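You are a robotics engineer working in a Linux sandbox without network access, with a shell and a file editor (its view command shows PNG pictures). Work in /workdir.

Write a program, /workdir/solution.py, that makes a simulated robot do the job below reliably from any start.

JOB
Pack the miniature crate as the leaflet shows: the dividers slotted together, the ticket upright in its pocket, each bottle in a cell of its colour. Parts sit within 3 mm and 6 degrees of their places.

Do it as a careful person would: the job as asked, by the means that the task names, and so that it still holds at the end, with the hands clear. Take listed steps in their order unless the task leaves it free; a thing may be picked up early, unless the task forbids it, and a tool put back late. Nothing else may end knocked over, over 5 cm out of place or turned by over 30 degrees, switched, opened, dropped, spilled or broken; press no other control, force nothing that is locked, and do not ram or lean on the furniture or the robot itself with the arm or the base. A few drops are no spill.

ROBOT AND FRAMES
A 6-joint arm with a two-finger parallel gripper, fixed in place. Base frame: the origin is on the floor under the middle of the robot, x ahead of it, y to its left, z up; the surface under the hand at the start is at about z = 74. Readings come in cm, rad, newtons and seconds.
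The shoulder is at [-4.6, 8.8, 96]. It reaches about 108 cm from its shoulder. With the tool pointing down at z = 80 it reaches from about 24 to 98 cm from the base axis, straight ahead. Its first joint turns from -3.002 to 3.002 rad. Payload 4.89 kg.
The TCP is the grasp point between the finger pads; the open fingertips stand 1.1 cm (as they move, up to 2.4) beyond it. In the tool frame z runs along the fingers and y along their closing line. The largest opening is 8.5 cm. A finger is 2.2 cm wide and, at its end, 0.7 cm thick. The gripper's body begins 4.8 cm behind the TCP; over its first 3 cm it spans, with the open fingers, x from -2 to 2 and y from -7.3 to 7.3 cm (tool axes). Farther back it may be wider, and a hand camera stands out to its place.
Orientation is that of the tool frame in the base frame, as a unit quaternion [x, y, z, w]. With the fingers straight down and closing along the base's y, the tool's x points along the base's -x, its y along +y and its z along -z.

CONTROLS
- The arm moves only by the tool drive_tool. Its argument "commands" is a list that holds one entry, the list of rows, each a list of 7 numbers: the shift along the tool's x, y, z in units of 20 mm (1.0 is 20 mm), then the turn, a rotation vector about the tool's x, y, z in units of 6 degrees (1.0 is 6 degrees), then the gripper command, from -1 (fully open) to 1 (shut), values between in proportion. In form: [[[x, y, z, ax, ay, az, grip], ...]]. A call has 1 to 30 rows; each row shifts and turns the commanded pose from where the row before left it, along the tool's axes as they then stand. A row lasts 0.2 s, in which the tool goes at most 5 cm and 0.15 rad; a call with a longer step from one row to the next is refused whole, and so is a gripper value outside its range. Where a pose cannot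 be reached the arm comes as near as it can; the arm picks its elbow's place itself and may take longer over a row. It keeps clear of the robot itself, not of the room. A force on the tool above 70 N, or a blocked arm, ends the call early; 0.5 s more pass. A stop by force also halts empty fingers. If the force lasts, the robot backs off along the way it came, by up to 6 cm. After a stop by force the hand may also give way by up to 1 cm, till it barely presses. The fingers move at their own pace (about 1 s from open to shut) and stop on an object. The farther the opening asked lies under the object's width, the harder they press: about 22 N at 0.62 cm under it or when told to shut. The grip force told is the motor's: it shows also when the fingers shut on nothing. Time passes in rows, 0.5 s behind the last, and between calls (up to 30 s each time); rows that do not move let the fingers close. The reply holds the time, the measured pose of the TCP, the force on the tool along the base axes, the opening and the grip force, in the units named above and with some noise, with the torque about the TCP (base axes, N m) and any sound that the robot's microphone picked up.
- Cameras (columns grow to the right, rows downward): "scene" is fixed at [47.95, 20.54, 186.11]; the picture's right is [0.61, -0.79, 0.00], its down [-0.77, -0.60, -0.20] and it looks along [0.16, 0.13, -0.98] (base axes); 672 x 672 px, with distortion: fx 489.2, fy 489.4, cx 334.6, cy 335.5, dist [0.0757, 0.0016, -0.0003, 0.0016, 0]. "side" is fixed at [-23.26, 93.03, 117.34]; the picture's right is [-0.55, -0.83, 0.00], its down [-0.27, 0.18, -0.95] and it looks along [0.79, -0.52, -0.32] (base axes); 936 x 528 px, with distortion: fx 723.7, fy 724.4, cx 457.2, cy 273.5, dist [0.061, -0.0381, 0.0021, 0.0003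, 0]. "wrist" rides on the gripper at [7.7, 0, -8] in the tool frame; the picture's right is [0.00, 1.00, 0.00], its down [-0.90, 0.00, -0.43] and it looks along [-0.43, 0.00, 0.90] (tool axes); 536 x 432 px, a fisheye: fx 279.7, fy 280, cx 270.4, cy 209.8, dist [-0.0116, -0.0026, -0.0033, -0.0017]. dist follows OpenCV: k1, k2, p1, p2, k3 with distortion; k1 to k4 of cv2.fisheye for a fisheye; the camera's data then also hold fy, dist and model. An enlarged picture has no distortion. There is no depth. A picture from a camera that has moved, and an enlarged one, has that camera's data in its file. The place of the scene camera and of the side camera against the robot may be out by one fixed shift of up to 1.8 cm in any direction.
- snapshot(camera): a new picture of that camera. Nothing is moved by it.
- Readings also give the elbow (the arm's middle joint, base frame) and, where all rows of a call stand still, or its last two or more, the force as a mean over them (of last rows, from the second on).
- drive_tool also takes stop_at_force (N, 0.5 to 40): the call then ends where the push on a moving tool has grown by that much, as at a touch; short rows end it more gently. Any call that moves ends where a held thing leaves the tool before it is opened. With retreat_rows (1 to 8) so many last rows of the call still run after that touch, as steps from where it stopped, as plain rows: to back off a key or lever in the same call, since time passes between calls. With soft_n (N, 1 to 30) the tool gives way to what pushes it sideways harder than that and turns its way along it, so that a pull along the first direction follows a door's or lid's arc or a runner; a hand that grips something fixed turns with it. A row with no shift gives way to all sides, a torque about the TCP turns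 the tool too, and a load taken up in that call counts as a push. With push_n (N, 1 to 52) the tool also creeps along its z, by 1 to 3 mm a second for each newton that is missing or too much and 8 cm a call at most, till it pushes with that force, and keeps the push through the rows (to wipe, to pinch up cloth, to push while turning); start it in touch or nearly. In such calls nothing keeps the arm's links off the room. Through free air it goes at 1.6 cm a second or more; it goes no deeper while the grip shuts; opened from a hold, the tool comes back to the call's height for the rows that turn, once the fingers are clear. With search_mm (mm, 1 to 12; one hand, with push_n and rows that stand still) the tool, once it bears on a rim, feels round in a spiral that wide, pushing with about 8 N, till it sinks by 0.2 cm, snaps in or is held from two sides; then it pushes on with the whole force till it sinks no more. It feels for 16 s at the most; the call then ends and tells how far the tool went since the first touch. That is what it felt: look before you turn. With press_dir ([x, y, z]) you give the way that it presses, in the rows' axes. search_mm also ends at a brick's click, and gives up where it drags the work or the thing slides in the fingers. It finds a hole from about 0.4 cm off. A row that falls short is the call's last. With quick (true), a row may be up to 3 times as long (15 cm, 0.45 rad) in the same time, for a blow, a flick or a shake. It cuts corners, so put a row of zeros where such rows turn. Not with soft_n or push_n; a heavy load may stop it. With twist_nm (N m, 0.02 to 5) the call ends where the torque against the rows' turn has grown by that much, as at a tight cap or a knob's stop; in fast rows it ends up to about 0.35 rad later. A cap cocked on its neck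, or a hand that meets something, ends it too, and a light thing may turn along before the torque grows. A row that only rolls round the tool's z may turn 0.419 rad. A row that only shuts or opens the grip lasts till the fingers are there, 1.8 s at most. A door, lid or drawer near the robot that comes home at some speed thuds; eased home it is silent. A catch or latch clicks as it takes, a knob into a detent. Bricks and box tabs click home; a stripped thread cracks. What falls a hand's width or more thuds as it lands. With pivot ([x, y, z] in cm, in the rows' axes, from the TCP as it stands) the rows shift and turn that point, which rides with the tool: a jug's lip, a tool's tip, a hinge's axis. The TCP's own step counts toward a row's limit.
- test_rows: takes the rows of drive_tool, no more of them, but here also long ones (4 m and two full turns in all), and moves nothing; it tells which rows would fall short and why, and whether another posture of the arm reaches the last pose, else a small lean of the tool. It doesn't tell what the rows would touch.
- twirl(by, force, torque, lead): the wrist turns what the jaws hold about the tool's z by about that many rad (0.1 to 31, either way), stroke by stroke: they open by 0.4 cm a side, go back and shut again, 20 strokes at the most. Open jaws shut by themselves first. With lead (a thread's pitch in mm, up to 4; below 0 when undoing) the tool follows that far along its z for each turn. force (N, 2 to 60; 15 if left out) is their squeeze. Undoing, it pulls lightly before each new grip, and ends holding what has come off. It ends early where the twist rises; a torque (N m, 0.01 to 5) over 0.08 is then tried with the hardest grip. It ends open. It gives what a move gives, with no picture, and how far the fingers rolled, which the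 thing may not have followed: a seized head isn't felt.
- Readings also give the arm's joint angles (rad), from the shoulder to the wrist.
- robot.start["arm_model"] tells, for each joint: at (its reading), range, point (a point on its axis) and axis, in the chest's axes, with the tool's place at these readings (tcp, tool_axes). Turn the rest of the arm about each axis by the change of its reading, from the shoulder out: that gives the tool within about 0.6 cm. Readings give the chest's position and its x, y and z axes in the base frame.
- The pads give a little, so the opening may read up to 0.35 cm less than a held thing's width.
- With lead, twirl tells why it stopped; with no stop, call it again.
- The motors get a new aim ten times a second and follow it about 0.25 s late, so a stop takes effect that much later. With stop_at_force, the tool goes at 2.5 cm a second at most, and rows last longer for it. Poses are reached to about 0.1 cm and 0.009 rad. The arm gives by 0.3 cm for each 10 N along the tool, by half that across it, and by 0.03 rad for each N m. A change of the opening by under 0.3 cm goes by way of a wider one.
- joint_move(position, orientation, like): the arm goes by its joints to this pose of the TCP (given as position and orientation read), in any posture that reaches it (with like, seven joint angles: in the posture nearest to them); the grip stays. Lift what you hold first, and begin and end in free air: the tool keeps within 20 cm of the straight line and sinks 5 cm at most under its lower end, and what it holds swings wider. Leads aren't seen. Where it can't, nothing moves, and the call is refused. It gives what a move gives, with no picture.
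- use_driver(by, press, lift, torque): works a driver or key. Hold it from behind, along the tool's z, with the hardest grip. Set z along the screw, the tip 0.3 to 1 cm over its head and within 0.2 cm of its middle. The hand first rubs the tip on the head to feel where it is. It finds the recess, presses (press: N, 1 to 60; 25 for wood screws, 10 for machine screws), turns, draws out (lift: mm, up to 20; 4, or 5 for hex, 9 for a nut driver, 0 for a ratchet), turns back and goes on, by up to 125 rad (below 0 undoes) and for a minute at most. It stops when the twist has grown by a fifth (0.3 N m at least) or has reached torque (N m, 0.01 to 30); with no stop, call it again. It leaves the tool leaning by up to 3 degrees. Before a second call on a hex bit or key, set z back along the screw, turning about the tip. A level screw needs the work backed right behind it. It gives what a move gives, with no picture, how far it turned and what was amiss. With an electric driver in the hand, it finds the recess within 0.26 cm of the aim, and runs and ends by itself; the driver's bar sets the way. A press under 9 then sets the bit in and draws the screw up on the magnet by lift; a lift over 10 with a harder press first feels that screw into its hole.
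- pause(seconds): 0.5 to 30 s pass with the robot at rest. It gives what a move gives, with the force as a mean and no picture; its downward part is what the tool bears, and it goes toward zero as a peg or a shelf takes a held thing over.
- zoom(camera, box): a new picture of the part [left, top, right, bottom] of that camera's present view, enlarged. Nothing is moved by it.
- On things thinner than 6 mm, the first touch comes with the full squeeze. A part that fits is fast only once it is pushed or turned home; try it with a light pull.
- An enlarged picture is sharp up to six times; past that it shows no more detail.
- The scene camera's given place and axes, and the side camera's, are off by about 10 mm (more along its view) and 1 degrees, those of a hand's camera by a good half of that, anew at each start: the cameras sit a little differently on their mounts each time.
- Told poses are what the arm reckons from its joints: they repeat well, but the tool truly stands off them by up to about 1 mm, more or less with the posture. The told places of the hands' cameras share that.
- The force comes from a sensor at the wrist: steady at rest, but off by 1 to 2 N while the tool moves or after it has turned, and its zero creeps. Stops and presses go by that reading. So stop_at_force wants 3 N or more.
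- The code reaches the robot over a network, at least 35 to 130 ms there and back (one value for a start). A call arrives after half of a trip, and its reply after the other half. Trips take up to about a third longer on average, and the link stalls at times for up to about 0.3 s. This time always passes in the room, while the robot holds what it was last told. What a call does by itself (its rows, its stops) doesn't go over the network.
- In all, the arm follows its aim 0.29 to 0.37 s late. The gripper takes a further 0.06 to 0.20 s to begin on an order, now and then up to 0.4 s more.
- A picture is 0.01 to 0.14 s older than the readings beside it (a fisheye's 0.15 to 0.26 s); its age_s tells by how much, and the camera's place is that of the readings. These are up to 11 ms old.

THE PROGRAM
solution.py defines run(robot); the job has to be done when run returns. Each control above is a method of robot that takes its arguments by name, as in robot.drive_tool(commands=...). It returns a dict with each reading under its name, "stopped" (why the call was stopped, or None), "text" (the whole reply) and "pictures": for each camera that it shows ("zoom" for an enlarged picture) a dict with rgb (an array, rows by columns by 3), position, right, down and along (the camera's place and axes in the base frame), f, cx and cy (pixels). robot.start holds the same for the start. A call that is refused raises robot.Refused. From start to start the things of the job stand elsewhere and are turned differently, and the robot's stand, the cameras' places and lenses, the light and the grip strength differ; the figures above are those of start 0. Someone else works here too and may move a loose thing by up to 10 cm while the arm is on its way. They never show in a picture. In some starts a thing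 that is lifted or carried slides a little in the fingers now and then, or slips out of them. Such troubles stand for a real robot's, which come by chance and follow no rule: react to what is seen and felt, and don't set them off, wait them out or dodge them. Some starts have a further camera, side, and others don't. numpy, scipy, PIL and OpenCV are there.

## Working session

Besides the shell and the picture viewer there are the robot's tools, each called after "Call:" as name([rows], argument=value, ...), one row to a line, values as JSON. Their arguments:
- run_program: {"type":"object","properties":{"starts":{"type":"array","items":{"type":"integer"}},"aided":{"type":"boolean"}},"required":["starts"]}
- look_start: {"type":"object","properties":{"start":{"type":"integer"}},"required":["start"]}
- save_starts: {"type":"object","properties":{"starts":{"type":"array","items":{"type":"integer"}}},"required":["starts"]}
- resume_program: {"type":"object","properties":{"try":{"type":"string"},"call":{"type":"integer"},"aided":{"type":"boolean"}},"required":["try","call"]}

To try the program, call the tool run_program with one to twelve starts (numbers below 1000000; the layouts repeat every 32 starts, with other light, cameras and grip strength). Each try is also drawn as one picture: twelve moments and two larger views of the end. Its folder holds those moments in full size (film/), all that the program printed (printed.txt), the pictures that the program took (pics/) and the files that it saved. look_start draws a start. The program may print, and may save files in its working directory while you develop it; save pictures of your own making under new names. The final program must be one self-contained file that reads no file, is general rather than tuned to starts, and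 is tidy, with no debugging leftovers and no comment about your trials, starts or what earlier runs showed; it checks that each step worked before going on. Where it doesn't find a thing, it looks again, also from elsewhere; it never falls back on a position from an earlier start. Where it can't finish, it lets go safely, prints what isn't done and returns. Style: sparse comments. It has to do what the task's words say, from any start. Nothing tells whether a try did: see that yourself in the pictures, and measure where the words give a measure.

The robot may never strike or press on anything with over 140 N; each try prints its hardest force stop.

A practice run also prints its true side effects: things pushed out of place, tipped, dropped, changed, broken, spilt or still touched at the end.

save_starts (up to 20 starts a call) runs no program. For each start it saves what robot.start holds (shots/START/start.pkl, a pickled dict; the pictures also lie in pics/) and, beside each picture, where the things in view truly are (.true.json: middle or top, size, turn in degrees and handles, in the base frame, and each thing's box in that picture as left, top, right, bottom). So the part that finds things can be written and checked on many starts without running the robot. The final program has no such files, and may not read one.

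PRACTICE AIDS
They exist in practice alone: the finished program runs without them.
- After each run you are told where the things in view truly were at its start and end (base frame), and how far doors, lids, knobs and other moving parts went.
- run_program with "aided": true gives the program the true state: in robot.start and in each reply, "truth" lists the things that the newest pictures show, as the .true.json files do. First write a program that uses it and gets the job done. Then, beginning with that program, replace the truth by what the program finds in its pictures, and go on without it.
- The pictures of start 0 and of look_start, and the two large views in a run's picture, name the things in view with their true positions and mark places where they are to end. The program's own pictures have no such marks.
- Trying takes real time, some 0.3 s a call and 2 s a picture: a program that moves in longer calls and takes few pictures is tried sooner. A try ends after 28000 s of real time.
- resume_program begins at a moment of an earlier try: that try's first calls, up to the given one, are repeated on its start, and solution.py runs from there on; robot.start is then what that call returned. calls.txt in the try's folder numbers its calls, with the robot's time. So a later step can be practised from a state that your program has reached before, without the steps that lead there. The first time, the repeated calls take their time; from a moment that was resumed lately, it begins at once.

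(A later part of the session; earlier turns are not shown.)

```bash
cd /workdir/dev; cat p5_job.py
```

```text
# Handling

class Hands(Bench):
    def take(self, thing, grip, opening, width):
        """From above the thing: straddles it, grips it and checks that it is as wide as it should be."""
        arm, grasp = self.arm, thing.pose * grip
        above = self.kin.eased(grasp.shifted(3.6 * UP))
        if np.linalg.norm(turn_of(arm.aim.R.T @ above.R)) > 0.35 or flat_distance(arm.aim.p, above.p) > 2.5:
            self.travel(above, rest=0)
        arm.opening = opening
        arm.move(above, step=2.5, rest=1)
        blocked = arm.move(grasp, step=0.5, touch=6) and arm.pose.p[2] > grasp.p[2] + 0.3
        if blocked or abs(arm.fingers(0) - width) > 0.12 + 0.1 * width:
            arm.fingers(opening)
            arm.move(above, step=1.5)
            raise Mishap(f"the fingers missed the {thing.name}")
        self.hold(thing, arm.pose.inverse() * thing.pose, width)

    def hold(self, thing, held, width):
        self.load, self.held, self.source = thing, held, thing.pose
        self.arm.least_width = 0.35 * width

    def bring(self, pose, **options):
        """Moves the held thing to a pose."""
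        return self.arm.move(pose * self.held.inverse(), **options)

    def gap(self, seat):
        return (self.arm.pose * self.held).p[2] - seat.p[2]

    def let_go(self, opening):
        self.load.pose = self.arm.pose * self.held
        self.load = self.held = None
        self.arm.fingers(opening)
        self.arm.move(self.kin.eased(self.arm.aim.shifted(4 * UP)), step=1.5, free=False)

    def lower_onto(self, pose):
        """Carries the held thing to a pose and lowers it till it bears on what is there."""
        self.travel(pose * self.held.inverse(), rest=0)
        self.bring(pose.shifted(3 * UP), step=1.5)
        self.bring(pose.shifted(-1.2 * UP), step=0.2, touch=5)

    def free_place(self, poses, opening):
        """One of the poses for the held thing, moved to a bare spot of the table where the hand has room."""
        view, obstacles = self.look("scene"), self.obstacles()
        spots = self.front(box(span(-24, 24, 3), span(-21, 9, 3), (0,)))
        roll = self.kin.solve(self.arm.aim)[1]
        for margin, spot in itertools.product((4.0, 2.0), sorted(spots, key=lambda spot: flat_distance(spot, self.front([0, -15, 0])))):
            options = [pose.shifted(spot) for pose in poses]
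            for pose in sorted(options, key=lambda pose: abs(self.kin.solve(pose * self.held.inverse())[1] - roll)):
                hand, shadow = pose * self.held.inverse(), pose(self.load.skin[::3]) * [1, 1, 0]
                if (self.kin.reaches(hand, hand.shifted(8 * UP)) and view.share("table", shadow + TABLE * UP) > 0.95
                        and cdist(shadow, obstacles * [1, 1, 0]).min() > margin
                        and min(self.room(hand.shifted(rise * UP), opening, obstacles) for rise in (0, 4, 8)) > 0.25 * margin):
                    return pose
        return None


STEEP = 0.6


def edge_grip(x, depth, flip, lean):
    """A grip across a plate's thickness, in its frame, with the fingertips that deep below the top edge."""
    R = tool(flip, lean)
    return Pose(np.array([x, 0, 1.1 * abs(np.sin(lean)) - depth]) - fingertip(0) * R[:, 2], R)


def flat_pose(plate, middle, yaw):
    """A plate lying flat, its top edge towards yaw."""
    return Pose(middle, rot((yaw + np.pi / 2) * UP) @ rot([np.pi / 2, 0, 0])) * Pose(-plate.middle)


class Fallen(Hands):
    """Gets a plate that leans or lies back into the fingers. Where a finger fits under its top edge it is hooked
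    there; a flat one is first laid over a ledge, and one that allows neither is pushed to where it does."""

    def locate_plate(self, part):
        plate = part.plate
        self.tag = 'fallen'

        def known():
            wood = [self.rack(RACK)] + [other.pose(other.plate.corners) for other in self.parts if other is not part]
            return [bottle.pose(BOTTLE_HULL) for bottle in self.bottles] + wood * (plate is not TICKET)

        sightings = (find_patch(view, stray_map(view, plate, known()), self.crate, 5) for view in self.lookouts())
        for centre in itertools.chain([part.pose(plate.middle)], sightings):
            if centre is None:
                continue
            views = []
            for yaw in self.rack.yaw + 0.3 + np.arange(4) * np.pi / 2:
                self.view_from(at_height(centre, TABLE + 27) - 9 * heading(yaw), yaw)
                views.append(self.look(points=at_height(centre, TABLE) + lathe([(0, 14), (7, 14)])))
                self.notice_bottles(views[-1])
            if flat_distance(centre, self.rack.p) < 20 and not self.refit_rack(views):
                self.locate_rack()
                self.refit_rack(views)
            pose = find_plate(views, plate, centre, known())
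            if pose:
                dbg('NOTE found', plate.name, self.rack.inverse()(pose(plate.middle)).round(1), 'slope', np.degrees(np.arcsin(pose.R[2, 2])).round(), 'roll', pose.R[2, 0].round(2))
                self.log_truth(plate.name, pose(plate.middle))
                part.pose = pose
                self.refit_rack(views, [pose(plate.corners)])
                return
        raise Trouble(f"the {part.name} was not found")

    def passable(self, poses, opening, obstacles, margin=0.2):
        """Whether the hand can come down to the first of the poses and go through them all."""
        poses = [*poses[::-1], *(self.kin.eased(poses[0].shifted(rise * UP)) for rise in (2, 4, 7))]
        return self.kin.reaches(*poses) and all(self.room(pose, opening, obstacles) > margin for pose in poses)

    def plan_hook(self, plate, pose, obstacles):
        """How far the plate has to be raised, the opening, the grip and the hand's way: under the top edge,
        then up until shutting the fingers lays the plate along the pads."""
        end = plate.length / 2 - 1.2
        raised = lambda angle: pose * Pose(plate.foot, rot([-angle, 0, 0])) * Pose(-plate.foot)
        options = itertools.product(np.radians([0, 15, 30, 38, 45, 52]), (0, -end, end), (0, -0.3, 0.3), (2.1, 1.6), (0, np.pi))
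        for rise, x, lean, depth, flip in sorted(options, key=lambda o: o[0] + 0.1 * abs(o[1]) + abs(o[2]) - 0.5 * o[3]):
            R = raised(rise).R
            if R[2, 2] < 0.5 or R[2, 1] < -0.1:
                continue
            opening = max(1.5, 0.5 + (0.8 + depth * np.sin(rise)) / np.cos(rise))
            grip, play = edge_grip(x, depth, flip, lean), (opening - plate.thickness) / 2
            way = [Pose(pose.p, R) * grip.shifted([0, play - 0.5, back]) for back in (depth + 1.5, 1.5, 0)]
            for angle in np.linspace(0, max(0, rise - play / plate.height), 4) if rise else ():
                way.append(Pose(raised(angle).p, R) * grip.shifted([0, play, 0]))
            if self.passable(way, opening, obstacles):
                dbg('hook plan rise', np.degrees(rise).round(), 'x', x, 'lean', lean, 'depth', depth, 'opening', round(opening, 1))
                return rise + abs(lean) - depth, opening, grip, way
        return None

    def hook(self, part):
        arm, plate = self.arm, part.plate
        plan = self.plan_hook(plate, part.pose, self.obstacles(part))
        if not plan:
            return False
        _, opening, grip, way = plan
        dbg('NOTE hook')
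        self.travel(way[0], rest=0)
        arm.opening = opening
        arm.move(way[0], step=1.5, rest=3)
        if not arm.move(way[2], step=0.4, touch=6):
            arm.move(*way[2:], step=0.4, touch=8)
            if 0.4 * plate.thickness < arm.fingers(0) < plate.thickness + 0.2:
                self.hold(part, grip.inverse(), plate.thickness)
                return True
            arm.fingers(opening)
        arm.move(arm.aim * Pose([0, 0, -3.5]), step=1.0)
        raise Mishap(f"the fingers missed the fallen {part.name}")

    def pinches(self, plate, pose, obstacles):
        """The grips across a flat plate's height, at the very fingertips, that the hand has room for."""
        lift = fingertip(plate.height) - plate.thickness / 2
        grips = [Pose(plate.middle + [x, lift, 0], rot([-np.pi / 2, 0, 0]) @ tool(flip))
                 for x, flip in itertools.product((0, -0.2 * plate.length, 0.2 * plate.length), (0, np.pi))]
        return {i: grip for i, grip in enumerate(grips)
                if self.passable([(pose * grip).shifted(0.3 * UP)], plate.height + 0.9, obstacles, 0.1)}

    def ledges(self, plate, obstacles):
        """Poses in which the plate lies firmly on the rack, the crate or the plates in them, its top edge jutting out."""
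        for (base, half), side in itertools.product([(self.rack, RACK_HALF), (self.rack, (SHORT.length / 2, RACK_HALF[1])),
                                                     (self.rack, (LONG.length / 2, RACK_HALF[1])), (self.crate, CRATE_HALF)], range(4)):
            edge = base * standing(0, 0, 0, side * np.pi / 2)
            for along in (0, 2, -2, 4, -4, 6, -6, 8, -8)[:9 if base is self.rack and side % 2 == 0 else 1]:
                middle = edge([half[side % 2] + 2.0 - plate.height / 2, along, 0])
                out, aside, z = Pose(middle, edge.R).inverse()(obstacles).T
                beyond = np.maximum(abs(out) - plate.height / 2, abs(aside) - plate.length / 2)
                top = z[beyond < 0.4].max(initial=0)
                bearing_points = np.float32(np.c_[out, aside][(beyond < -0.15) & (z > top - 0.12)])
                foot = bearing_points[bearing_points[:, 0] < 0.9 - plate.height / 2, 1]
                if (len(foot) and foot.min() < -1 and foot.max() > 1
                        and cv2.pointPolygonTest(cv2.convexHull(bearing_points), (0, 0), True) > 0.45):
                    yield flat_pose(plate, middle + (top + plate.thickness / 2) * UP, edge.yaw)

    def lay_on_ledge(self, part):
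        arm, plate, obstacles = self.arm, part.plate, self.obstacles(part)
        grips = self.pinches(plate, part.pose, obstacles) if part.pose.R[2, 1] > 0.99 else None
        if not grips:
            return False
        options = []
        for ledge in self.ledges(plate, obstacles):
            shared = grips.keys() & self.pinches(plate, ledge, obstacles).keys()
            plan = shared and self.plan_hook(plate, ledge, obstacles)
            if plan:
                options.append((plan[0], grips[min(shared)], ledge))
        if not options:
            raise Trouble(f"there is no ledge from which to take the fallen {part.name}")
        _, grip, ledge = min(options, key=lambda option: option[0])
        dbg('NOTE pinch; ledge', self.rack.inverse()(ledge(plate.middle)).round(1), self.crate.inverse()(ledge(plate.middle)).round(1))
        grasp, opening = part.pose * grip, plate.height + 0.9
        self.travel(grasp, rest=0)
        arm.opening = opening
        arm.move(grasp.shifted(1.2 * UP), step=1.5, rest=3)
        if arm.move(grasp.shifted(-0.6 * UP), step=0.15, touch=6):
            arm.move(arm.aim.shifted((fingertip(plate.height) - fingertip(opening) - 0.03) * UP), rest=1, free=False)
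        if abs(arm.fingers(0) - plate.height) > 0.6:
            arm.fingers(opening)
            raise Mishap(f"the fingers missed the fallen {part.name}")
        self.hold(part, grip.inverse(), plate.height)
        arm.move(arm.aim.shifted(UP), step=0.4, free=False)
        self.lower_onto(ledge)
        self.let_go(opening)
        return True

    def strokes(self, plate, pose):
        """Pushes of the shut fingertips, against the end of a steep plate or on the face of a low one:
        where they start, how far they go and where the plate ends."""
        if pose.R[2, 2] > STEEP:
            for length, side in itertools.product((2, 3.3, 4.3, 5.4), (1, -1)):
                spot = pose([-side * (plate.length / 2 + 1.9), 0, -0.64 * plate.height]) - 0.7 * UP
                yield spot, side * (length + 0.55) * pose.R[:, 0], pose.shifted(side * length * pose.R[:, 0])
        else:
            flat = flat_pose(plate, at_height(pose(plate.middle), pose(plate.corners)[:, 2].min() + 0.2), bearing(pose.R[:, 2]))
            spot = pose(plate.middle - np.clip(8 * pose.R[2, 2], -1.5, 1.5) * UP)
            ways = [heading(flat.yaw + turn) for turn in np.arange(16) * np.pi / 8]
            for length, way in itertools.product((2.5, 4, 6, 9, 12, 16), sorted(ways, key=lambda way: way @ (spot - self.kin.foot))):
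                if way @ pose.R[:, 1] > -0.02:
                    yield spot, length * way, flat.shifted(length * way)

    def plan_shove(self, plate, pose, obstacles):
        """The shortest stroke after which the plate can be taken, or else a long one that gets it clear."""
        higher = obstacles[obstacles[:, 2] > pose(plate.corners)[:, 2].min() + 0.4]
        gap = lambda there: cdist(there(plate.skin[::2]), higher).min()
        takeable = self.plan_hook if pose.R[2, 2] > STEEP else self.pinches
        for far, (spot, stroke, end) in itertools.product((False, True), self.strokes(plate, pose)):
            if (min(gap(pose.shifted(share * stroke)) for share in (0.25, 0.5, 0.75, 1)) > min(0.5, gap(pose) - 0.3)
                    and (np.linalg.norm(stroke) > 15 if far else takeable(plate, end, obstacles))):
                for yaw in pose.yaw + np.array([1, -1, 0, 2]) * np.pi / 2:
                    tips = [spot + share * stroke for share in (0, 0.5, 1)]
                    R = max((self.kin.eased(Pose(tip + 3 * UP, tool(yaw))).R for tip in tips), key=lambda R: R[2, 2])
                    way = [Pose(tip - fingertip(0) * R[:, 2], R) for tip in tips]
                    if self.passable([at.shifted(0.8 * UP) for at in way], 0, obstacles, 0.1):
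                        return way, end
        return None

    def shove(self, part):
        arm, plan = self.arm, self.plan_shove(part.plate, part.pose, self.obstacles(part))
        if not plan:
            raise Trouble(f"the fallen {part.name} cannot be taken")
        (way, end), steep = plan, part.pose.R[2, 2] > STEEP
        dbg('NOTE shove steep', steep, (way[-1].p - way[0].p).round(1))
        self.travel(way[0], rest=0)
        arm.opening = 0
        arm.move(way[0].shifted(2.5 * UP), step=1.0, rest=3)
        arm.move(way[0].shifted(-0.6 * UP * (not steep)), step=0.25, touch=6)
        arm.move(arm.aim.shifted(way[-1].p - way[0].p), step=0.4, rest=2, **({"touch": 8} if steep else {"push": 4}))
        arm.move(self.kin.eased(arm.aim.shifted(4 * UP)), step=1.0)
        part.pose = end


class Plates(Fallen):
    def plate_grips(self, plate):
        """Grips on the top edge in the plate's frame, each with a cost that is least for the firmest."""
        depths = (2.1,) if plate is TICKET else (3.0, 2.2, 1.5)
        for lean in np.radians([0, -10, 10, -20, 20, -30, -40, -50]):
            for depth, flip in itertools.product(depths, (0, np.pi)):
                slant = (depth - 1.1 * abs(np.sin(lean))) * np.tan(lean) * (0.5 if plate is LONG else 1)
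                x = np.cos(flip) * (1.55 if plate is TICKET else slant)
                yield abs(lean) + 0.1 * (lean > 0) - 0.15 * depth, edge_grip(x, depth, flip, lean)

    def plan_plate(self, part):
        """The best grip and seat (a divider fits either way round) that are within reach and clear of all else."""
        obstacles = self.obstacles(part)
        seats = [part.seat] if part.plate is TICKET and part.place == "rack" else [part.seat, part.seat * HALF_TURN]
        roll = self.kin.solve(self.arm.aim)[1]
        options = []
        for (cost, grip), seat, tilt in itertools.product(self.plate_grips(part.plate), seats, (0, 0.07, -0.07, 0.14, -0.14, 0.24, -0.24)):
            tilted = Pose([0, 0, -1], rot([tilt, 0, 0])) * Pose([0, 0, 1]) * grip
            a, b = part.pose * tilted, self.crate * seat * grip
            if self.kin.reaches(a, a.shifted(1.5 * UP), b, b.shifted(9 * UP)):
                turns = abs(self.kin.solve(a)[1] - self.kin.solve(b)[1]) + 0.5 * abs(self.kin.solve(a)[1] - roll)
                options.append((cost + 8 * abs(tilt) + 0.03 * turns, grip, tilted, seat))
        for _, grip, tilted, seat in sorted(options, key=lambda option: option[0]):
            if min(self.room(part.pose * tilted, 2.0, obstacles), self.room(self.crate * seat * grip, 1.2, obstacles)) > 0.12:
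                dbg('plan', part.name, grip.p.round(2), 'lean', np.degrees(np.arccos(-grip.R[2, 2])).round(), 'tilt', turn_of(grip.R.T @ tilted.R).round(2))
                return grip, tilted, seat
        raise Trouble(f"the {part.name} is out of reach")

    def see_standing(self, part):
        """Looks at a plate from above and corrects its pose; tells whether it stands there."""
        plate = part.plate
        self.arm.opening = 6.0
        self.travel(part.pose * self.plan_plate(part)[1])
        self.tag = plate.name + ' hover'
        view = self.look(points=part.pose(plate.corners * [1 + 3.5 / plate.length, 15, 1]))
        showing = plate.upper(plate.height - (RACK_TOP - RACK_FLOOR) * (plate is TICKET))
        fit = Fit([view], showing, part.pose, np.array([1.0, 0.6, 0.03, 0.02, 0, 0.04]), (1.0, 0.8, 0.6, 0.3, 0.15), in_sight)
        dbg('plate', plate.name, np.round(fit.shift, 3), round(fit.support, 2), np.round(fit.pose.p, 2), np.degrees(fit.pose.yaw))
        self.log_truth(plate.name, fit.pose([0, 0, -plate.height / 2]))
        if fit.support > 0.55:
            part.pose = standing(*fit.pose([0, 0, -plate.height + 1])[:2], part.pose.p[2], fit.pose.yaw)
        return fit.support > 0.55

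    def pick_plate(self, part):
        """Takes the plate, wherever it is, and returns the way round in which it is to sit in the crate."""
        if part.place == "rack" and not self.see_standing(part):
            self.locate_rack()
            if not self.see_standing(part):
                part.place = "loose"
        for _ in range(6 * (part.place == "loose")):
            self.locate_plate(part)
            if part.pose.R[2, 2] > 0.997:
                break
            if self.hook(part):
                return self.regrip(part)
            if not self.lay_on_ledge(part):
                self.shove(part)
        if part.pose.R[2, 2] <= 0.997:
            raise Mishap(f"the {part.name} stays out of reach")
        grip, tilted, seat = self.plan_plate(part)
        part.place = "loose"
        self.take(part, tilted, 2.0, part.plate.thickness)
        self.held = grip.inverse()
        self.arm.move(self.kin.eased(self.arm.aim.shifted(2.0 * UP)), step=0.7, free=False)
        return seat

    def regrip(self, part):
        """Stands the held plate on the table between the loosened fingers, which levels it, and grips it anew."""
        arm, plate = self.arm, part.plate
        arm.move(self.aloft(arm.aim), step=1.5)
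        place = self.free_place([standing(0, 0, plate.height, yaw) for yaw in self.crate.yaw + np.arange(8) * np.pi / 4], 1.0)
        if not place:
            raise Trouble("there is no free place on the table")
        self.lower_onto(place)
        dbg('NOTE regrip', round(self.gap(place), 2))
        part.pose = place
        grip, _, seat = self.plan_plate(part)
        if (place * grip).R[:, 1] @ arm.pose.R[:, 1] < 0:
            part.pose = place * HALF_TURN
        self.load = self.held = None
        arm.fingers(plate.thickness + 0.45)
        arm.move(part.pose * grip, step=0.5, rest=2)
        if arm.fingers(0) < 0.4 * plate.thickness:
            raise Mishap(f"the fingers lost the {part.name}")
        self.hold(part, grip.inverse(), plate.thickness)
        return seat

    def check_held_plate(self, seat, slack):
        """One picture of the held plate and the crate together, so that the camera's errors cancel."""
        plate = self.load.plate
        pose = self.aloft(seat * self.held.inverse())
        eye = pose(HAND_CAMERA)
        end = min(((pose * self.held)([side * plate.length / 2, 0, -plate.height]) for side in (-1, 1)), key=lambda p: flat_distance(p, eye))
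        backdrop = eye + (end - eye) * (TABLE + 3.4 - eye[2]) / (end[2] - eye[2])
        wanted = np.clip(self.crate.inverse()(eye + seat.p - backdrop)[:2], 3 - CRATE_HALF, CRATE_HALF - 3)
        self.travel(pose.shifted((self.crate([*wanted, 0]) - eye) * [1, 1, 0]))
        expected = self.arm.pose * self.held
        self.tag = plate.name + ' check'
        view = self.look(points=np.r_[self.crate(CRATE * [1.1, 1.15, 1]), expected(plate.corners * [1.1, 1, 0.5])])
        wood = [part.pose(part.plate.corners) for part in self.parts if part.place == "crate" and plate is not TICKET]
        fit = Fit([view], plate.upper(plate.height), expected, np.array([slack, 0.05, 0.2, 0.01, 0.003, 0.01]),
                  (4 * slack, 0.3, 0.15, 0.1), lambda view, pose, points, tint: ~hidden(view, points, wood))
        dbg('held', plate.name, fit.shift.round(3), round(fit.support, 2))
        self.log_truth(plate.name, fit.pose([0, 0, -plate.height / 2]))
        if fit.support > 0.5:
            self.held = self.held.nudged(fit.shift * [1, 1, 0, 1, 0, 1])
        self.refit_crate(view, [fit.pose(plate.corners)])

    def feel(self, seat, zero):
        """The force on the held plate in the seat's axes, and its moment about the middle of the lower edge."""
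        force, torque = np.split(self.arm.wrench - zero, 2)
        middle = (self.arm.pose * self.held)([0, 0, -self.load.plate.height])
        return force @ seat.R, (torque + np.cross(self.arm.pose.p - middle, force)) @ seat.R[:, 1]

    def feel_way_in(self, seat, top, mouth, inside):
        """Lowers the plate in small steps, giving way wherever it catches. top, mouth and inside are heights over the
        seat: where it is free, where it can first catch, and where it is guided. Returns the corrected seat or None."""
        arm, plate, height = self.arm, self.load.plate, mouth + 0.5
        self.bring(seat.shifted(top * UP), step=1.5, rest=2)
        if self.bring(seat.shifted(height * UP), step=0.14, touch=3):
            height = self.gap(seat) + 0.5
        self.bring(seat.shifted(height * UP), rest=3, free=False)
        zero, offset, catches, guesses = arm.wrench, np.zeros(3), 0, 0
        while height > inside:
            height -= 0.14
            self.bring(seat * Pose(offset + height * UP), rest=2, free=False)
            force, moment = self.feel(seat, zero)
            dbg('   feel', round(height, 2), offset.round(2), force.round(1), round(moment, 1), (seat.inverse() * arm.pose * self.held).p.round(2))
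            if force[2] < 2.4:
                if np.linalg.norm(force) < 0.8:
                    arm.trust_reading()
                    zero = 0.7 * zero + 0.3 * arm.wrench
                offset[:2] += 0.025 * np.sign(force[:2]) * np.maximum(abs(force[:2]) - 0.8, 0)
                continue
            catches += 1
            if catches > 10 or abs(offset).max() > 0.7:
                return None
            height = self.gap(seat) + 0.28
            self.bring(seat * Pose(offset + height * UP), rest=1, free=False)
            cue = np.array([force[0] + moment / (plate.length / 2) * (plate is not TICKET), force[1]]) / force[2]
            if (abs(cue) > (0.5, 0.4)).any():
                offset[:2] += 0.09 * np.sign(cue) * (abs(cue) > (0.5, 0.4))
            else:
                guesses += 1
                side = np.sign(moment + 1e-3) if guesses == 1 else -side
                offset[int(plate is not TICKET)] = side * 0.13 * ((guesses + 1) // 2)
            self.bring(seat * Pose(offset + height * UP), rest=1)
        return seat * Pose(offset)

    def insert_plate(self, seat):
        """Tells whether the held plate went home."""
        plate = self.load.plate
        if plate is TICKET:
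            past_rim = seat * Pose([0, -0.3, RIM - POCKET_FLOOR - 0.3])
            self.bring(past_rim.shifted(3.5 * UP), step=1.5, rest=1)
            if self.bring(past_rim, step=0.25, touch=4):
                return False
            seat = self.feel_way_in(seat * Pose([0, -0.04, 0]), RIM - POCKET_FLOOR - 0.3, POCKET_TOP - POCKET_FLOOR, 1.3)
        else:
            mouth = (RIM if plate is LONG else GRID_TOP - 0.2) - FLOOR
            seat = self.feel_way_in(seat, mouth + 3.0, mouth, RIM - FLOOR - 0.9)
        for force in (6, 14) if seat else ():
            self.bring(seat.shifted(-0.15 * UP), step=0.3, touch=force)
            dbg('gap', self.gap(seat))
            if self.gap(seat) < 0.8:
                break
        return bool(seat) and self.gap(seat) < (1.2 if plate is TICKET else 2.5)

    def seated(self, part, view, cover=()):
        seat, plate = self.crate * part.seat, part.plate
        top_edge = lambda view, pose, points, tint: (pose.inverse()(points)[:, 2] > -0.1) & ~hidden(view, points, cover)
        fit = Fit([view], plate.upper(0.5), seat, np.array([0.1, 0.15, 0.3, 0, 0.04, 0.01]), (0.4, 0.2, 0.1), top_edge)
        shows = view.share(plate.tint, fit.pose(box(span(0.3, plate.length - 0.3) - plate.length / 2, (0,), (-0.5,))))
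        dbg('seated', part.name, fit.shift.round(3), round(fit.support, 2), round(shows, 2))
        self.log_truth(part.name, seat([0, 0, -part.plate.height / 2]))
        return shows > 0.7 and fit.support > 0.3 and abs(fit.shift[2]) < 0.35 and abs(fit.shift[4]) < 0.05

    def fit_plate(self, part):
        slack = 0.15 if part.place == "rack" else 0.3
        seat = self.regrip(part) if self.load else self.pick_plate(part)
        self.check_held_plate(self.crate * seat, slack)
        if not self.insert_plate(self.crate * seat):
            raise Mishap(f"the {part.name} does not enter")
        self.let_go(1.2)
        self.tag = part.name + ' placed'
        if not any(self.seated(part, self.look_into_crate(turn)) for turn in (0, 1, 2)):
            raise Mishap(f"the {part.name} is not seated")
        part.pose, part.place = self.crate * part.seat, "crate"
```

```bash
cd /workdir/dev; cat p6_job.py; cat x_common.py x_drop.py build.py mkx.py ed.py tools.py
```

```text
class Bottles(Hands):
    def cap_grip(self, yaw, lean):
        R = tool(yaw, lean)
        return Pose(np.array([0, 0, BOTTLE_H - 1.1]) - (fingertip(2 * CAP_R) - 1.0) * R[:, 2], R)

    def best_grip(self, foot, leans, opening, obstacles):
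        """The cap grip on a bottle standing here that is in reach, has room and needs the least lean and turn."""
        roll, options = self.kin.solve(self.arm.aim)[1], []
        for lean, yaw in itertools.product(leans, self.crate.yaw + np.arange(24) * np.pi / 12):
            grip = self.cap_grip(yaw, lean)
            pose = Pose(foot) * grip
            if self.kin.reaches(pose, pose.shifted(3 * UP)):
                options.append((abs(lean) + 0.15 * (lean > 0) + 0.04 * abs(self.kin.solve(pose)[1] - roll), lean, grip))
        best = (np.inf, None, None)
        for cost, lean, grip in sorted(options, key=lambda option: option[0]):
            if cost < best[0]:
                pose = Pose(foot) * grip
                room = min(self.room(self.kin.eased(pose.shifted(rise * UP)), opening, obstacles) for rise in (0, 5))
                if room > 0.05:
                    best = min(best, (cost + 0.5 * max(0, 1 - room) ** 2, lean, grip), key=lambda option: option[0])
        return best[1:]

    def choose_bottle(self, colour):
        wanted = lambda: [bottle for bottle in self.bottles if bottle.colour == colour]
        if not wanted():
            self.survey()
        if not wanted():
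            for view in self.lookouts():
                self.notice_bottles(view)
                if wanted():
                    break
            else:
                raise Trouble(f"no {colour} bottle was found")
        return min(wanted(), key=lambda bottle: flat_distance(bottle.middle, self.crate.p) + 30 * bottle.failures)

    def grip_for(self, bottle):
        leans = np.radians([0, -8, 8, -16, 16, -24, 24, -32, -40, -46, -52])
        lean, grip = self.best_grip(bottle.pose.p, leans, 3.6, self.obstacles(bottle))
        if not grip:
            raise Mishap(f"no grip on the {bottle.name} is within reach")
        return lean, grip

    def sight_bottle(self, bottle):
        """Goes above a bottle and finds its exact pose."""
        for _ in range(3):
            expected, upright = bottle.middle, bottle.upright
            if upright:
                self.arm.opening = 6.0
                self.travel(self.aloft(Pose(bottle.pose.p) * self.grip_for(bottle)[1]).shifted(2.5 * UP))
            else:
                self.view_from(expected + 23 * UP, bearing(expected - self.kin.foot) + np.arange(4) * np.pi / 2, -0.2)
            self.tag = 'bottle hover'
            view = self.look(points=at_height(expected, TABLE) + lathe([(0, 9), (10, 7)]))
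            if bottle not in self.notice_bottles(view):
                if bottle in self.bottles:
                    self.bottles.remove(bottle)
                self.notice_bottles(self.look())
                raise Mishap(f"the {bottle.name} is not where it was")
            if flat_distance(bottle.middle, expected) < 2 and bottle.upright == upright:
                break
        sigma = np.array([1, 1, 0, 0, 0, 0] if bottle.upright else [0, 1, 1, 0.2, 0, 0])
        fit = Fit([view], bottle.pieces, bottle.pose, sigma, (0.6, 0.3, 0.15), bottle_edges)
        dbg('fit', round(bottle.score, 2), np.round(fit.shift, 2), round(fit.support, 2), 'moved', (fit.pose([0, 0, 4.9]) - expected).round(1))
        self.log_truth(bottle.colour, fit.pose([0, 0, 4.9]))
        bottle.pose = fit.pose

    def stand_up(self, bottle):
        """Grips a fallen bottle by its body, aslant, and stands it on a free spot, or else lays it where that can be done."""
        obstacles, yaw = self.obstacles(), bearing(bottle.pose.R[:, 2])
        for slant, flip in itertools.product(np.radians([45, 52, 38, 30, 15, 0, -15, -30, -45]), (0, 1)):
            R = tool(yaw + flip * np.pi, slant if flip else -slant)
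            depth = min(1.3, (BOTTLE_R - 0.3 - 1.1 * abs(np.sin(slant))) / np.cos(slant))
            grasp = Pose(bottle.pose([0, 0, 4.3]) - (fingertip(2 * BOTTLE_R) - depth) * R[:, 2], R)
            if (self.kin.reaches(grasp, grasp.shifted(3 * UP))
                    and min(self.room(grasp.shifted(rise * UP), 5.2, obstacles) for rise in (0, 3, 6, 9)) > 0.1):
                break
        else:
            raise Mishap(f"the fallen {bottle.name} cannot be gripped")
        dbg('NOTE stand up', np.degrees(slant), flip)
        self.take(bottle, bottle.pose.inverse() * grasp, 5.2, 2 * BOTTLE_R)
        self.arm.move(self.aloft(self.arm.aim), step=2.0)
        yaws = self.crate.yaw + np.arange(12) * np.pi / 6
        place = self.free_place([standing(0, 0, 0, yaw) for yaw in yaws], 5.2) if slant > 0.5 else None
        place = place or self.free_place([lying(np.zeros(3), yaw).shifted(-TABLE * UP) for yaw in yaws], 5.2) or self.source
        self.lower_onto(place)
        self.let_go(5.2)
        bottle.pose = place

    def fill_cell(self, cell, colour):
        if self.load:
            self.put_back()
        arm, bottle = self.arm, self.choose_bottle(colour)
        bottle.failures += 1
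        for _ in range(4):
            self.sight_bottle(bottle)
            if bottle.upright:
                break
            self.stand_up(bottle)
        else:
            raise Mishap(f"the {bottle.name} does not stay standing")
        lean, grip = self.grip_for(bottle)
        foot = self.crate(CELLS[cell])
        _, placing = self.best_grip(foot, [lean], 2.7, self.obstacles(bottle))
        if not placing:
            raise Mishap("the hand has no room at the cell")
        self.take(bottle, grip, 3.6, 2 * CAP_R)
        seat = standing(*foot, bearing(placing.R[:, 1]) - bearing(grip.R[:, 1]))
        self.travel(seat * self.held.inverse(), rest=0)
        for offset in ((0, 0), (0.3, 0), (-0.3, 0), (0, 0.3), (0, -0.3)):
            aim = seat.shifted(self.crate.R[:, :2] @ offset)
            self.bring(aim.shifted((GRID_TOP + 1.6) * UP), step=1.5, rest=2)
            if not self.bring(aim.shifted(4.6 * UP), step=0.25, touch=5):
                self.bring(aim.shifted(-0.15 * UP), step=0.45, touch=6)
            dbg('gap', self.gap(seat))
            if self.gap(seat) < 2.0:
                break
        else:
            raise Mishap(f"the {bottle.name} does not enter its cell")
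        self.let_go(2.7)
        bottle.pose = Pose(foot)
        self.bottles.remove(bottle)
        self.packed[cell] = bottle
        arm.opening = 6.0
        arm.move(self.kin.eased(arm.aim.shifted(3 * UP)), rest=2)
        self.tag = 'bottle placed'
        view = self.look(points=self.crate(CRATE * [1.1, 1.2, 1.8]))
        self.log_truth(bottle.colour, bottle.middle)
        if not cap_shows(view, bottle.pose):
            print('CAP NOT SEEN', cell)
            dbg('CAP NOT SEEN', cell)


class Job(Plates, Bottles):
    def put_back(self):
        """Returns the held thing to where it was taken from."""
        thing = self.load
        self.arm.move(self.aloft(self.arm.aim), step=1.5)
        self.lower_onto(self.source)
        self.let_go(self.arm.width + 1.4)
        thing.pose = self.source

    def insist(self, step, *things):
        """Makes attempts at a step until one ends without a mishap."""
        for _ in range(10):
            try:
                return step(*things)
            except Mishap as mishap:
                print(f"Trying again: {mishap}.")
                dbg('MISHAP', mishap, 'call', self.robot.calls)
                if isinstance(mishap, Slipped):
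                    if isinstance(self.load, Part):
                        self.load.pose = (self.arm.pose * self.held).at(TABLE + 6)
                    self.load = self.held = None
        raise Trouble("too many attempts went wrong")

    def run(self):
        self.locate_crate()
        plan = self.read_plan()
        self.locate_rack()
        self.survey()
        for part in self.parts:
            self.insist(self.fit_plate, part)
        for cell, colour in enumerate(plan):
            self.insist(self.fill_cell, cell, colour)
        self.tag = 'final'
        view = self.look_into_crate()
        print('caps', sum(int(cap_shows(view, Pose(self.crate(cell)))) for cell in CELLS))


#D
class Counted:
    def __init__(self, robot):
        self.inner, self.calls, self.last = robot, 0, robot.start
        self.start, self.Refused = robot.start, robot.Refused

    def __getattr__(self, name):
        def call(**options):
            self.calls += 1
            self.last = getattr(self.inner, name)(**options)
            return self.last
        return call
#E


def run(robot):
    #D
    robot = Counted(robot)
    #E
    try:
        Job(robot).run()
    except Exception:
        import traceback
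        dbg(traceback.format_exc())
        print(traceback.format_exc()[-200:])
HOMES = [[30.48, 50.64, 106.21], [20.53, 49.43, 107.94], [54.79, 11.68, 102.02], [8.44, 48.1, 105.53], [5.67, 49.42, 102.11], [0.83, 45.22, 101.77], [53.98, 15.22, 105.59], [44.63, 27.65, 100.51], [54.28, 27.56, 99.64], [62.6, 6.53, 100.75], [53.46, 4.62, 107.92], [31.3, 40.09, 109.55], [-0.32, 50.82, 103.99], [54.51, 12.94, 106.11], [40.26, 27.91, 108.34], [33.56, 39.16, 99.47]]

def layout_of(robot):
    return int(np.linalg.norm(np.array(HOMES) - robot.start['position'], axis=1).argmin())

def things_of(job):
    return (job.truth.get('things') if isinstance(job.truth, dict) else job.truth) or []

def drop(job, part, towards, height, shift=(0, 0), turn=0.0):
    """towards: +1 falls to the rack's +y"""
    job.pick_plate(part)
    h = part.plate.height
    foot = job.rack * Pose([shift[0], part.slot.p[1] + shift[1] + 0.35 * towards, RACK_TOP + height], rot([0, 0, turn]) @ rot([-0.25 * towards, 0, 0]))
    goal = foot * Pose([0, 0, h])
    if goal.R[:, 0] @ part.pose.R[:, 0] < 0:
        goal = goal * standing(0, 0, 0, np.pi)
    if max(map(abs, shift)) > 0.5 or turn:
        job.travel(goal * job.held.inverse())
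    job.arm.move(job.kin.eased(goal * job.held.inverse()), step=1.0, rest=1)
    job.load = job.held = None
    job.arm.fingers(1.6)
    job.arm.move(job.kin.eased(job.arm.aim.shifted(7 * UP)), step=2.0)
CASES = {0: (0, -1, 0.5), 1: (0, 1, 1.5), 2: (2, -1, 1.0), 4: (3, 1, 1.0), 7: (1, 1, 0.5, (0, 6), 0.5), 9: (5, -1, 2.0),
         3: (5, 1, 1.0), 5: (1, 1, 1.0), 6: (4, -1, 0.6), 8: (2, 1, 0.6), 10: (1, -1, 0.6), 11: (2, 1, 1.0, (-12, 0), 0.6),
         12: (4, 1, 3.0), 13: (0, 1, 0.5), 14: (3, -1, 0.5), 15: (5, 1, 0.5, (-11, 2), 1.0)}

def run(robot):
    case = CASES[layout_of(robot)]
    robot = Counted(robot)
    job = Job(robot)
    try:
        job.locate_crate(); plan = job.read_plan(); job.locate_rack(); job.survey()
        for part in job.parts[:case[0]]:
            job.insist(job.fit_plate, part)
        part = job.parts[case[0]]
        drop(job, part, *case[1:])
        print('dropped', part.name, 'call', robot.calls)
        job.insist(job.fit_plate, part)
        print('RECOVERED')
    except Exception:
        import traceback
        dbg(traceback.format_exc())
        print(traceback.format_exc()[-300:])
import sys,re
src=''.join(open(f'/workdir/dev/{f}.py').read() for f in ('p1_base','p2_shapes','p3_vision','p4_bench','p5_job','p6_job'))
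if 'final' in sys.argv:
    src=re.sub(r'(?ms)^ *#D\n.*?^ *#E\n','',src)
    src=re.sub(r'(?m)^ *(dbg\(|self\.tag = |self\.log_truth\().*\n','',src)
    src=re.sub(r'\n{4,}','\n\n\n',src)
    src=re.sub(r'\n\n\n(    +\S)',r'\n\n\1',src)
open('/workdir/solution.py','w').write(src)
compile(src,'solution.py','exec')
print(len(src.splitlines()),'lines')
import sys,os
files=[f for f in ('p1_base','p2_shapes','p3_vision','p4_bench','p5_job','p6_job') if os.path.exists(f'/workdir/dev/{f}.py')]
src=''.join(open(f'/workdir/dev/{f}.py').read() for f in files)+''.join('\n\n'+open(a).read() for a in sys.argv[1:])
open('/workdir/solution.py','w').write(src); compile(src,'s','exec')
def sub(f, pairs):
    s=open('/workdir/dev/'+f).read()
    for a,b in pairs:
        assert s.count(a)==1,(f,a,s.count(a))
        s=s.replace(a,b)
    open('/workdir/dev/'+f,'w').write(s)
def between(f,a,b,new):
    s=open('/workdir/dev/'+f).read()
    i=s.index(a); j=s.index(b,i) if b else len(s)
    open('/workdir/dev/'+f,'w').write(s[:i]+new+s[j:])
import pickle,glob,json,os,time,sys
for f in ('p1_base','p2_shapes','p3_vision'): exec(open(f'/workdir/dev/{f}.py').read())
_idx={}
def dbg(*a): print(*a)
def rundir(n):
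    if isinstance(n,tuple): return f'/workdir/runs/{n[0]:03d}_start{n[1]}'
    return glob.glob(f'/workdir/runs/{int(n):03d}_*')[0]
def meta(run,n):
    d=rundir(run); f=glob.glob(f'{d}/**/meta_{n:03d}.pkl',recursive=True)[0]
    return pickle.load(open(f,'rb'))
def metas(run):
    return [(int(f[-7:-4]),pickle.load(open(f,'rb'))) for f in sorted(glob.glob(f'{rundir(run)}/**/meta_*.pkl',recursive=True))]
def pic(run,n,error=None):
    d=rundir(run); m=meta(run,n)
    if d not in _idx:
        c=f'/workdir/v/idx_{os.path.basename(d)}.pkl'
        if not os.path.exists(c):
            pickle.dump({int(cv2.imread(f).astype(np.int64).sum()):f for f in glob.glob(d+'/pics/*.png')},open(c,'wb'))
        _idx[d]=pickle.load(open(c,'rb'))
    p=dict(m['pic']); p['rgb']=cv2.imread(_idx[d][m['sum']])[...,::-1].copy()
    v=Picture(p,m['table'],m['error'] if error is None else error); v.meta=m; v.tool=Pose(*m['tool']); v.crate=Pose(*m['crate']) if m['crate'] else None
    v.hand=[v.tool(p) for p in hand_pieces(m['width'])[:8]] if m['name']=='wrist' else []
    return v
def maskim(v):
    im=np.zeros_like(v.rgb)+60
    for k,c in dict(table=(120,120,100),dark=(0,0,0),wood=(150,80,30),white=(255,255,255),red=(255,0,0),blue=(0,60,255),gold=(255,170,0),ticket=(150,255,0)).items(): im[v.mask(k)>0]=c
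    return im
def sheet(ims,name,cols=4,size=440):
    out=[]
    for im in ims:
        s=size/max(im.shape[:2]); im=cv2.resize(im,None,fx=s,fy=s,interpolation=cv2.INTER_AREA)
        c=np.zeros((size,size,3),np.uint8); c[:im.shape[0],:im.shape[1]]=im[:size,:size]; out.append(c)
    while len(out)%cols: out.append(out[0]*0)
    cv2.imwrite(f'/workdir/v/{name}.png',np.vstack([np.hstack(out[i:i+cols]) for i in range(0,len(out),cols)])[...,::-1])
def draw(v,pts,im=None,col=(0,255,255),r=1):
    im=v.rgb.copy() if im is None else im
    for u in v.project(pts): cv2.circle(im,(int(round(u[0]*8)),int(round(u[1]*8))),r*8,col,-1,cv2.LINE_AA,3)
    return im
def label(im,t):
    im=im.copy(); cv2.putText(im,str(t),(6,24),0,0.7,(255,0,255),2); return im
```

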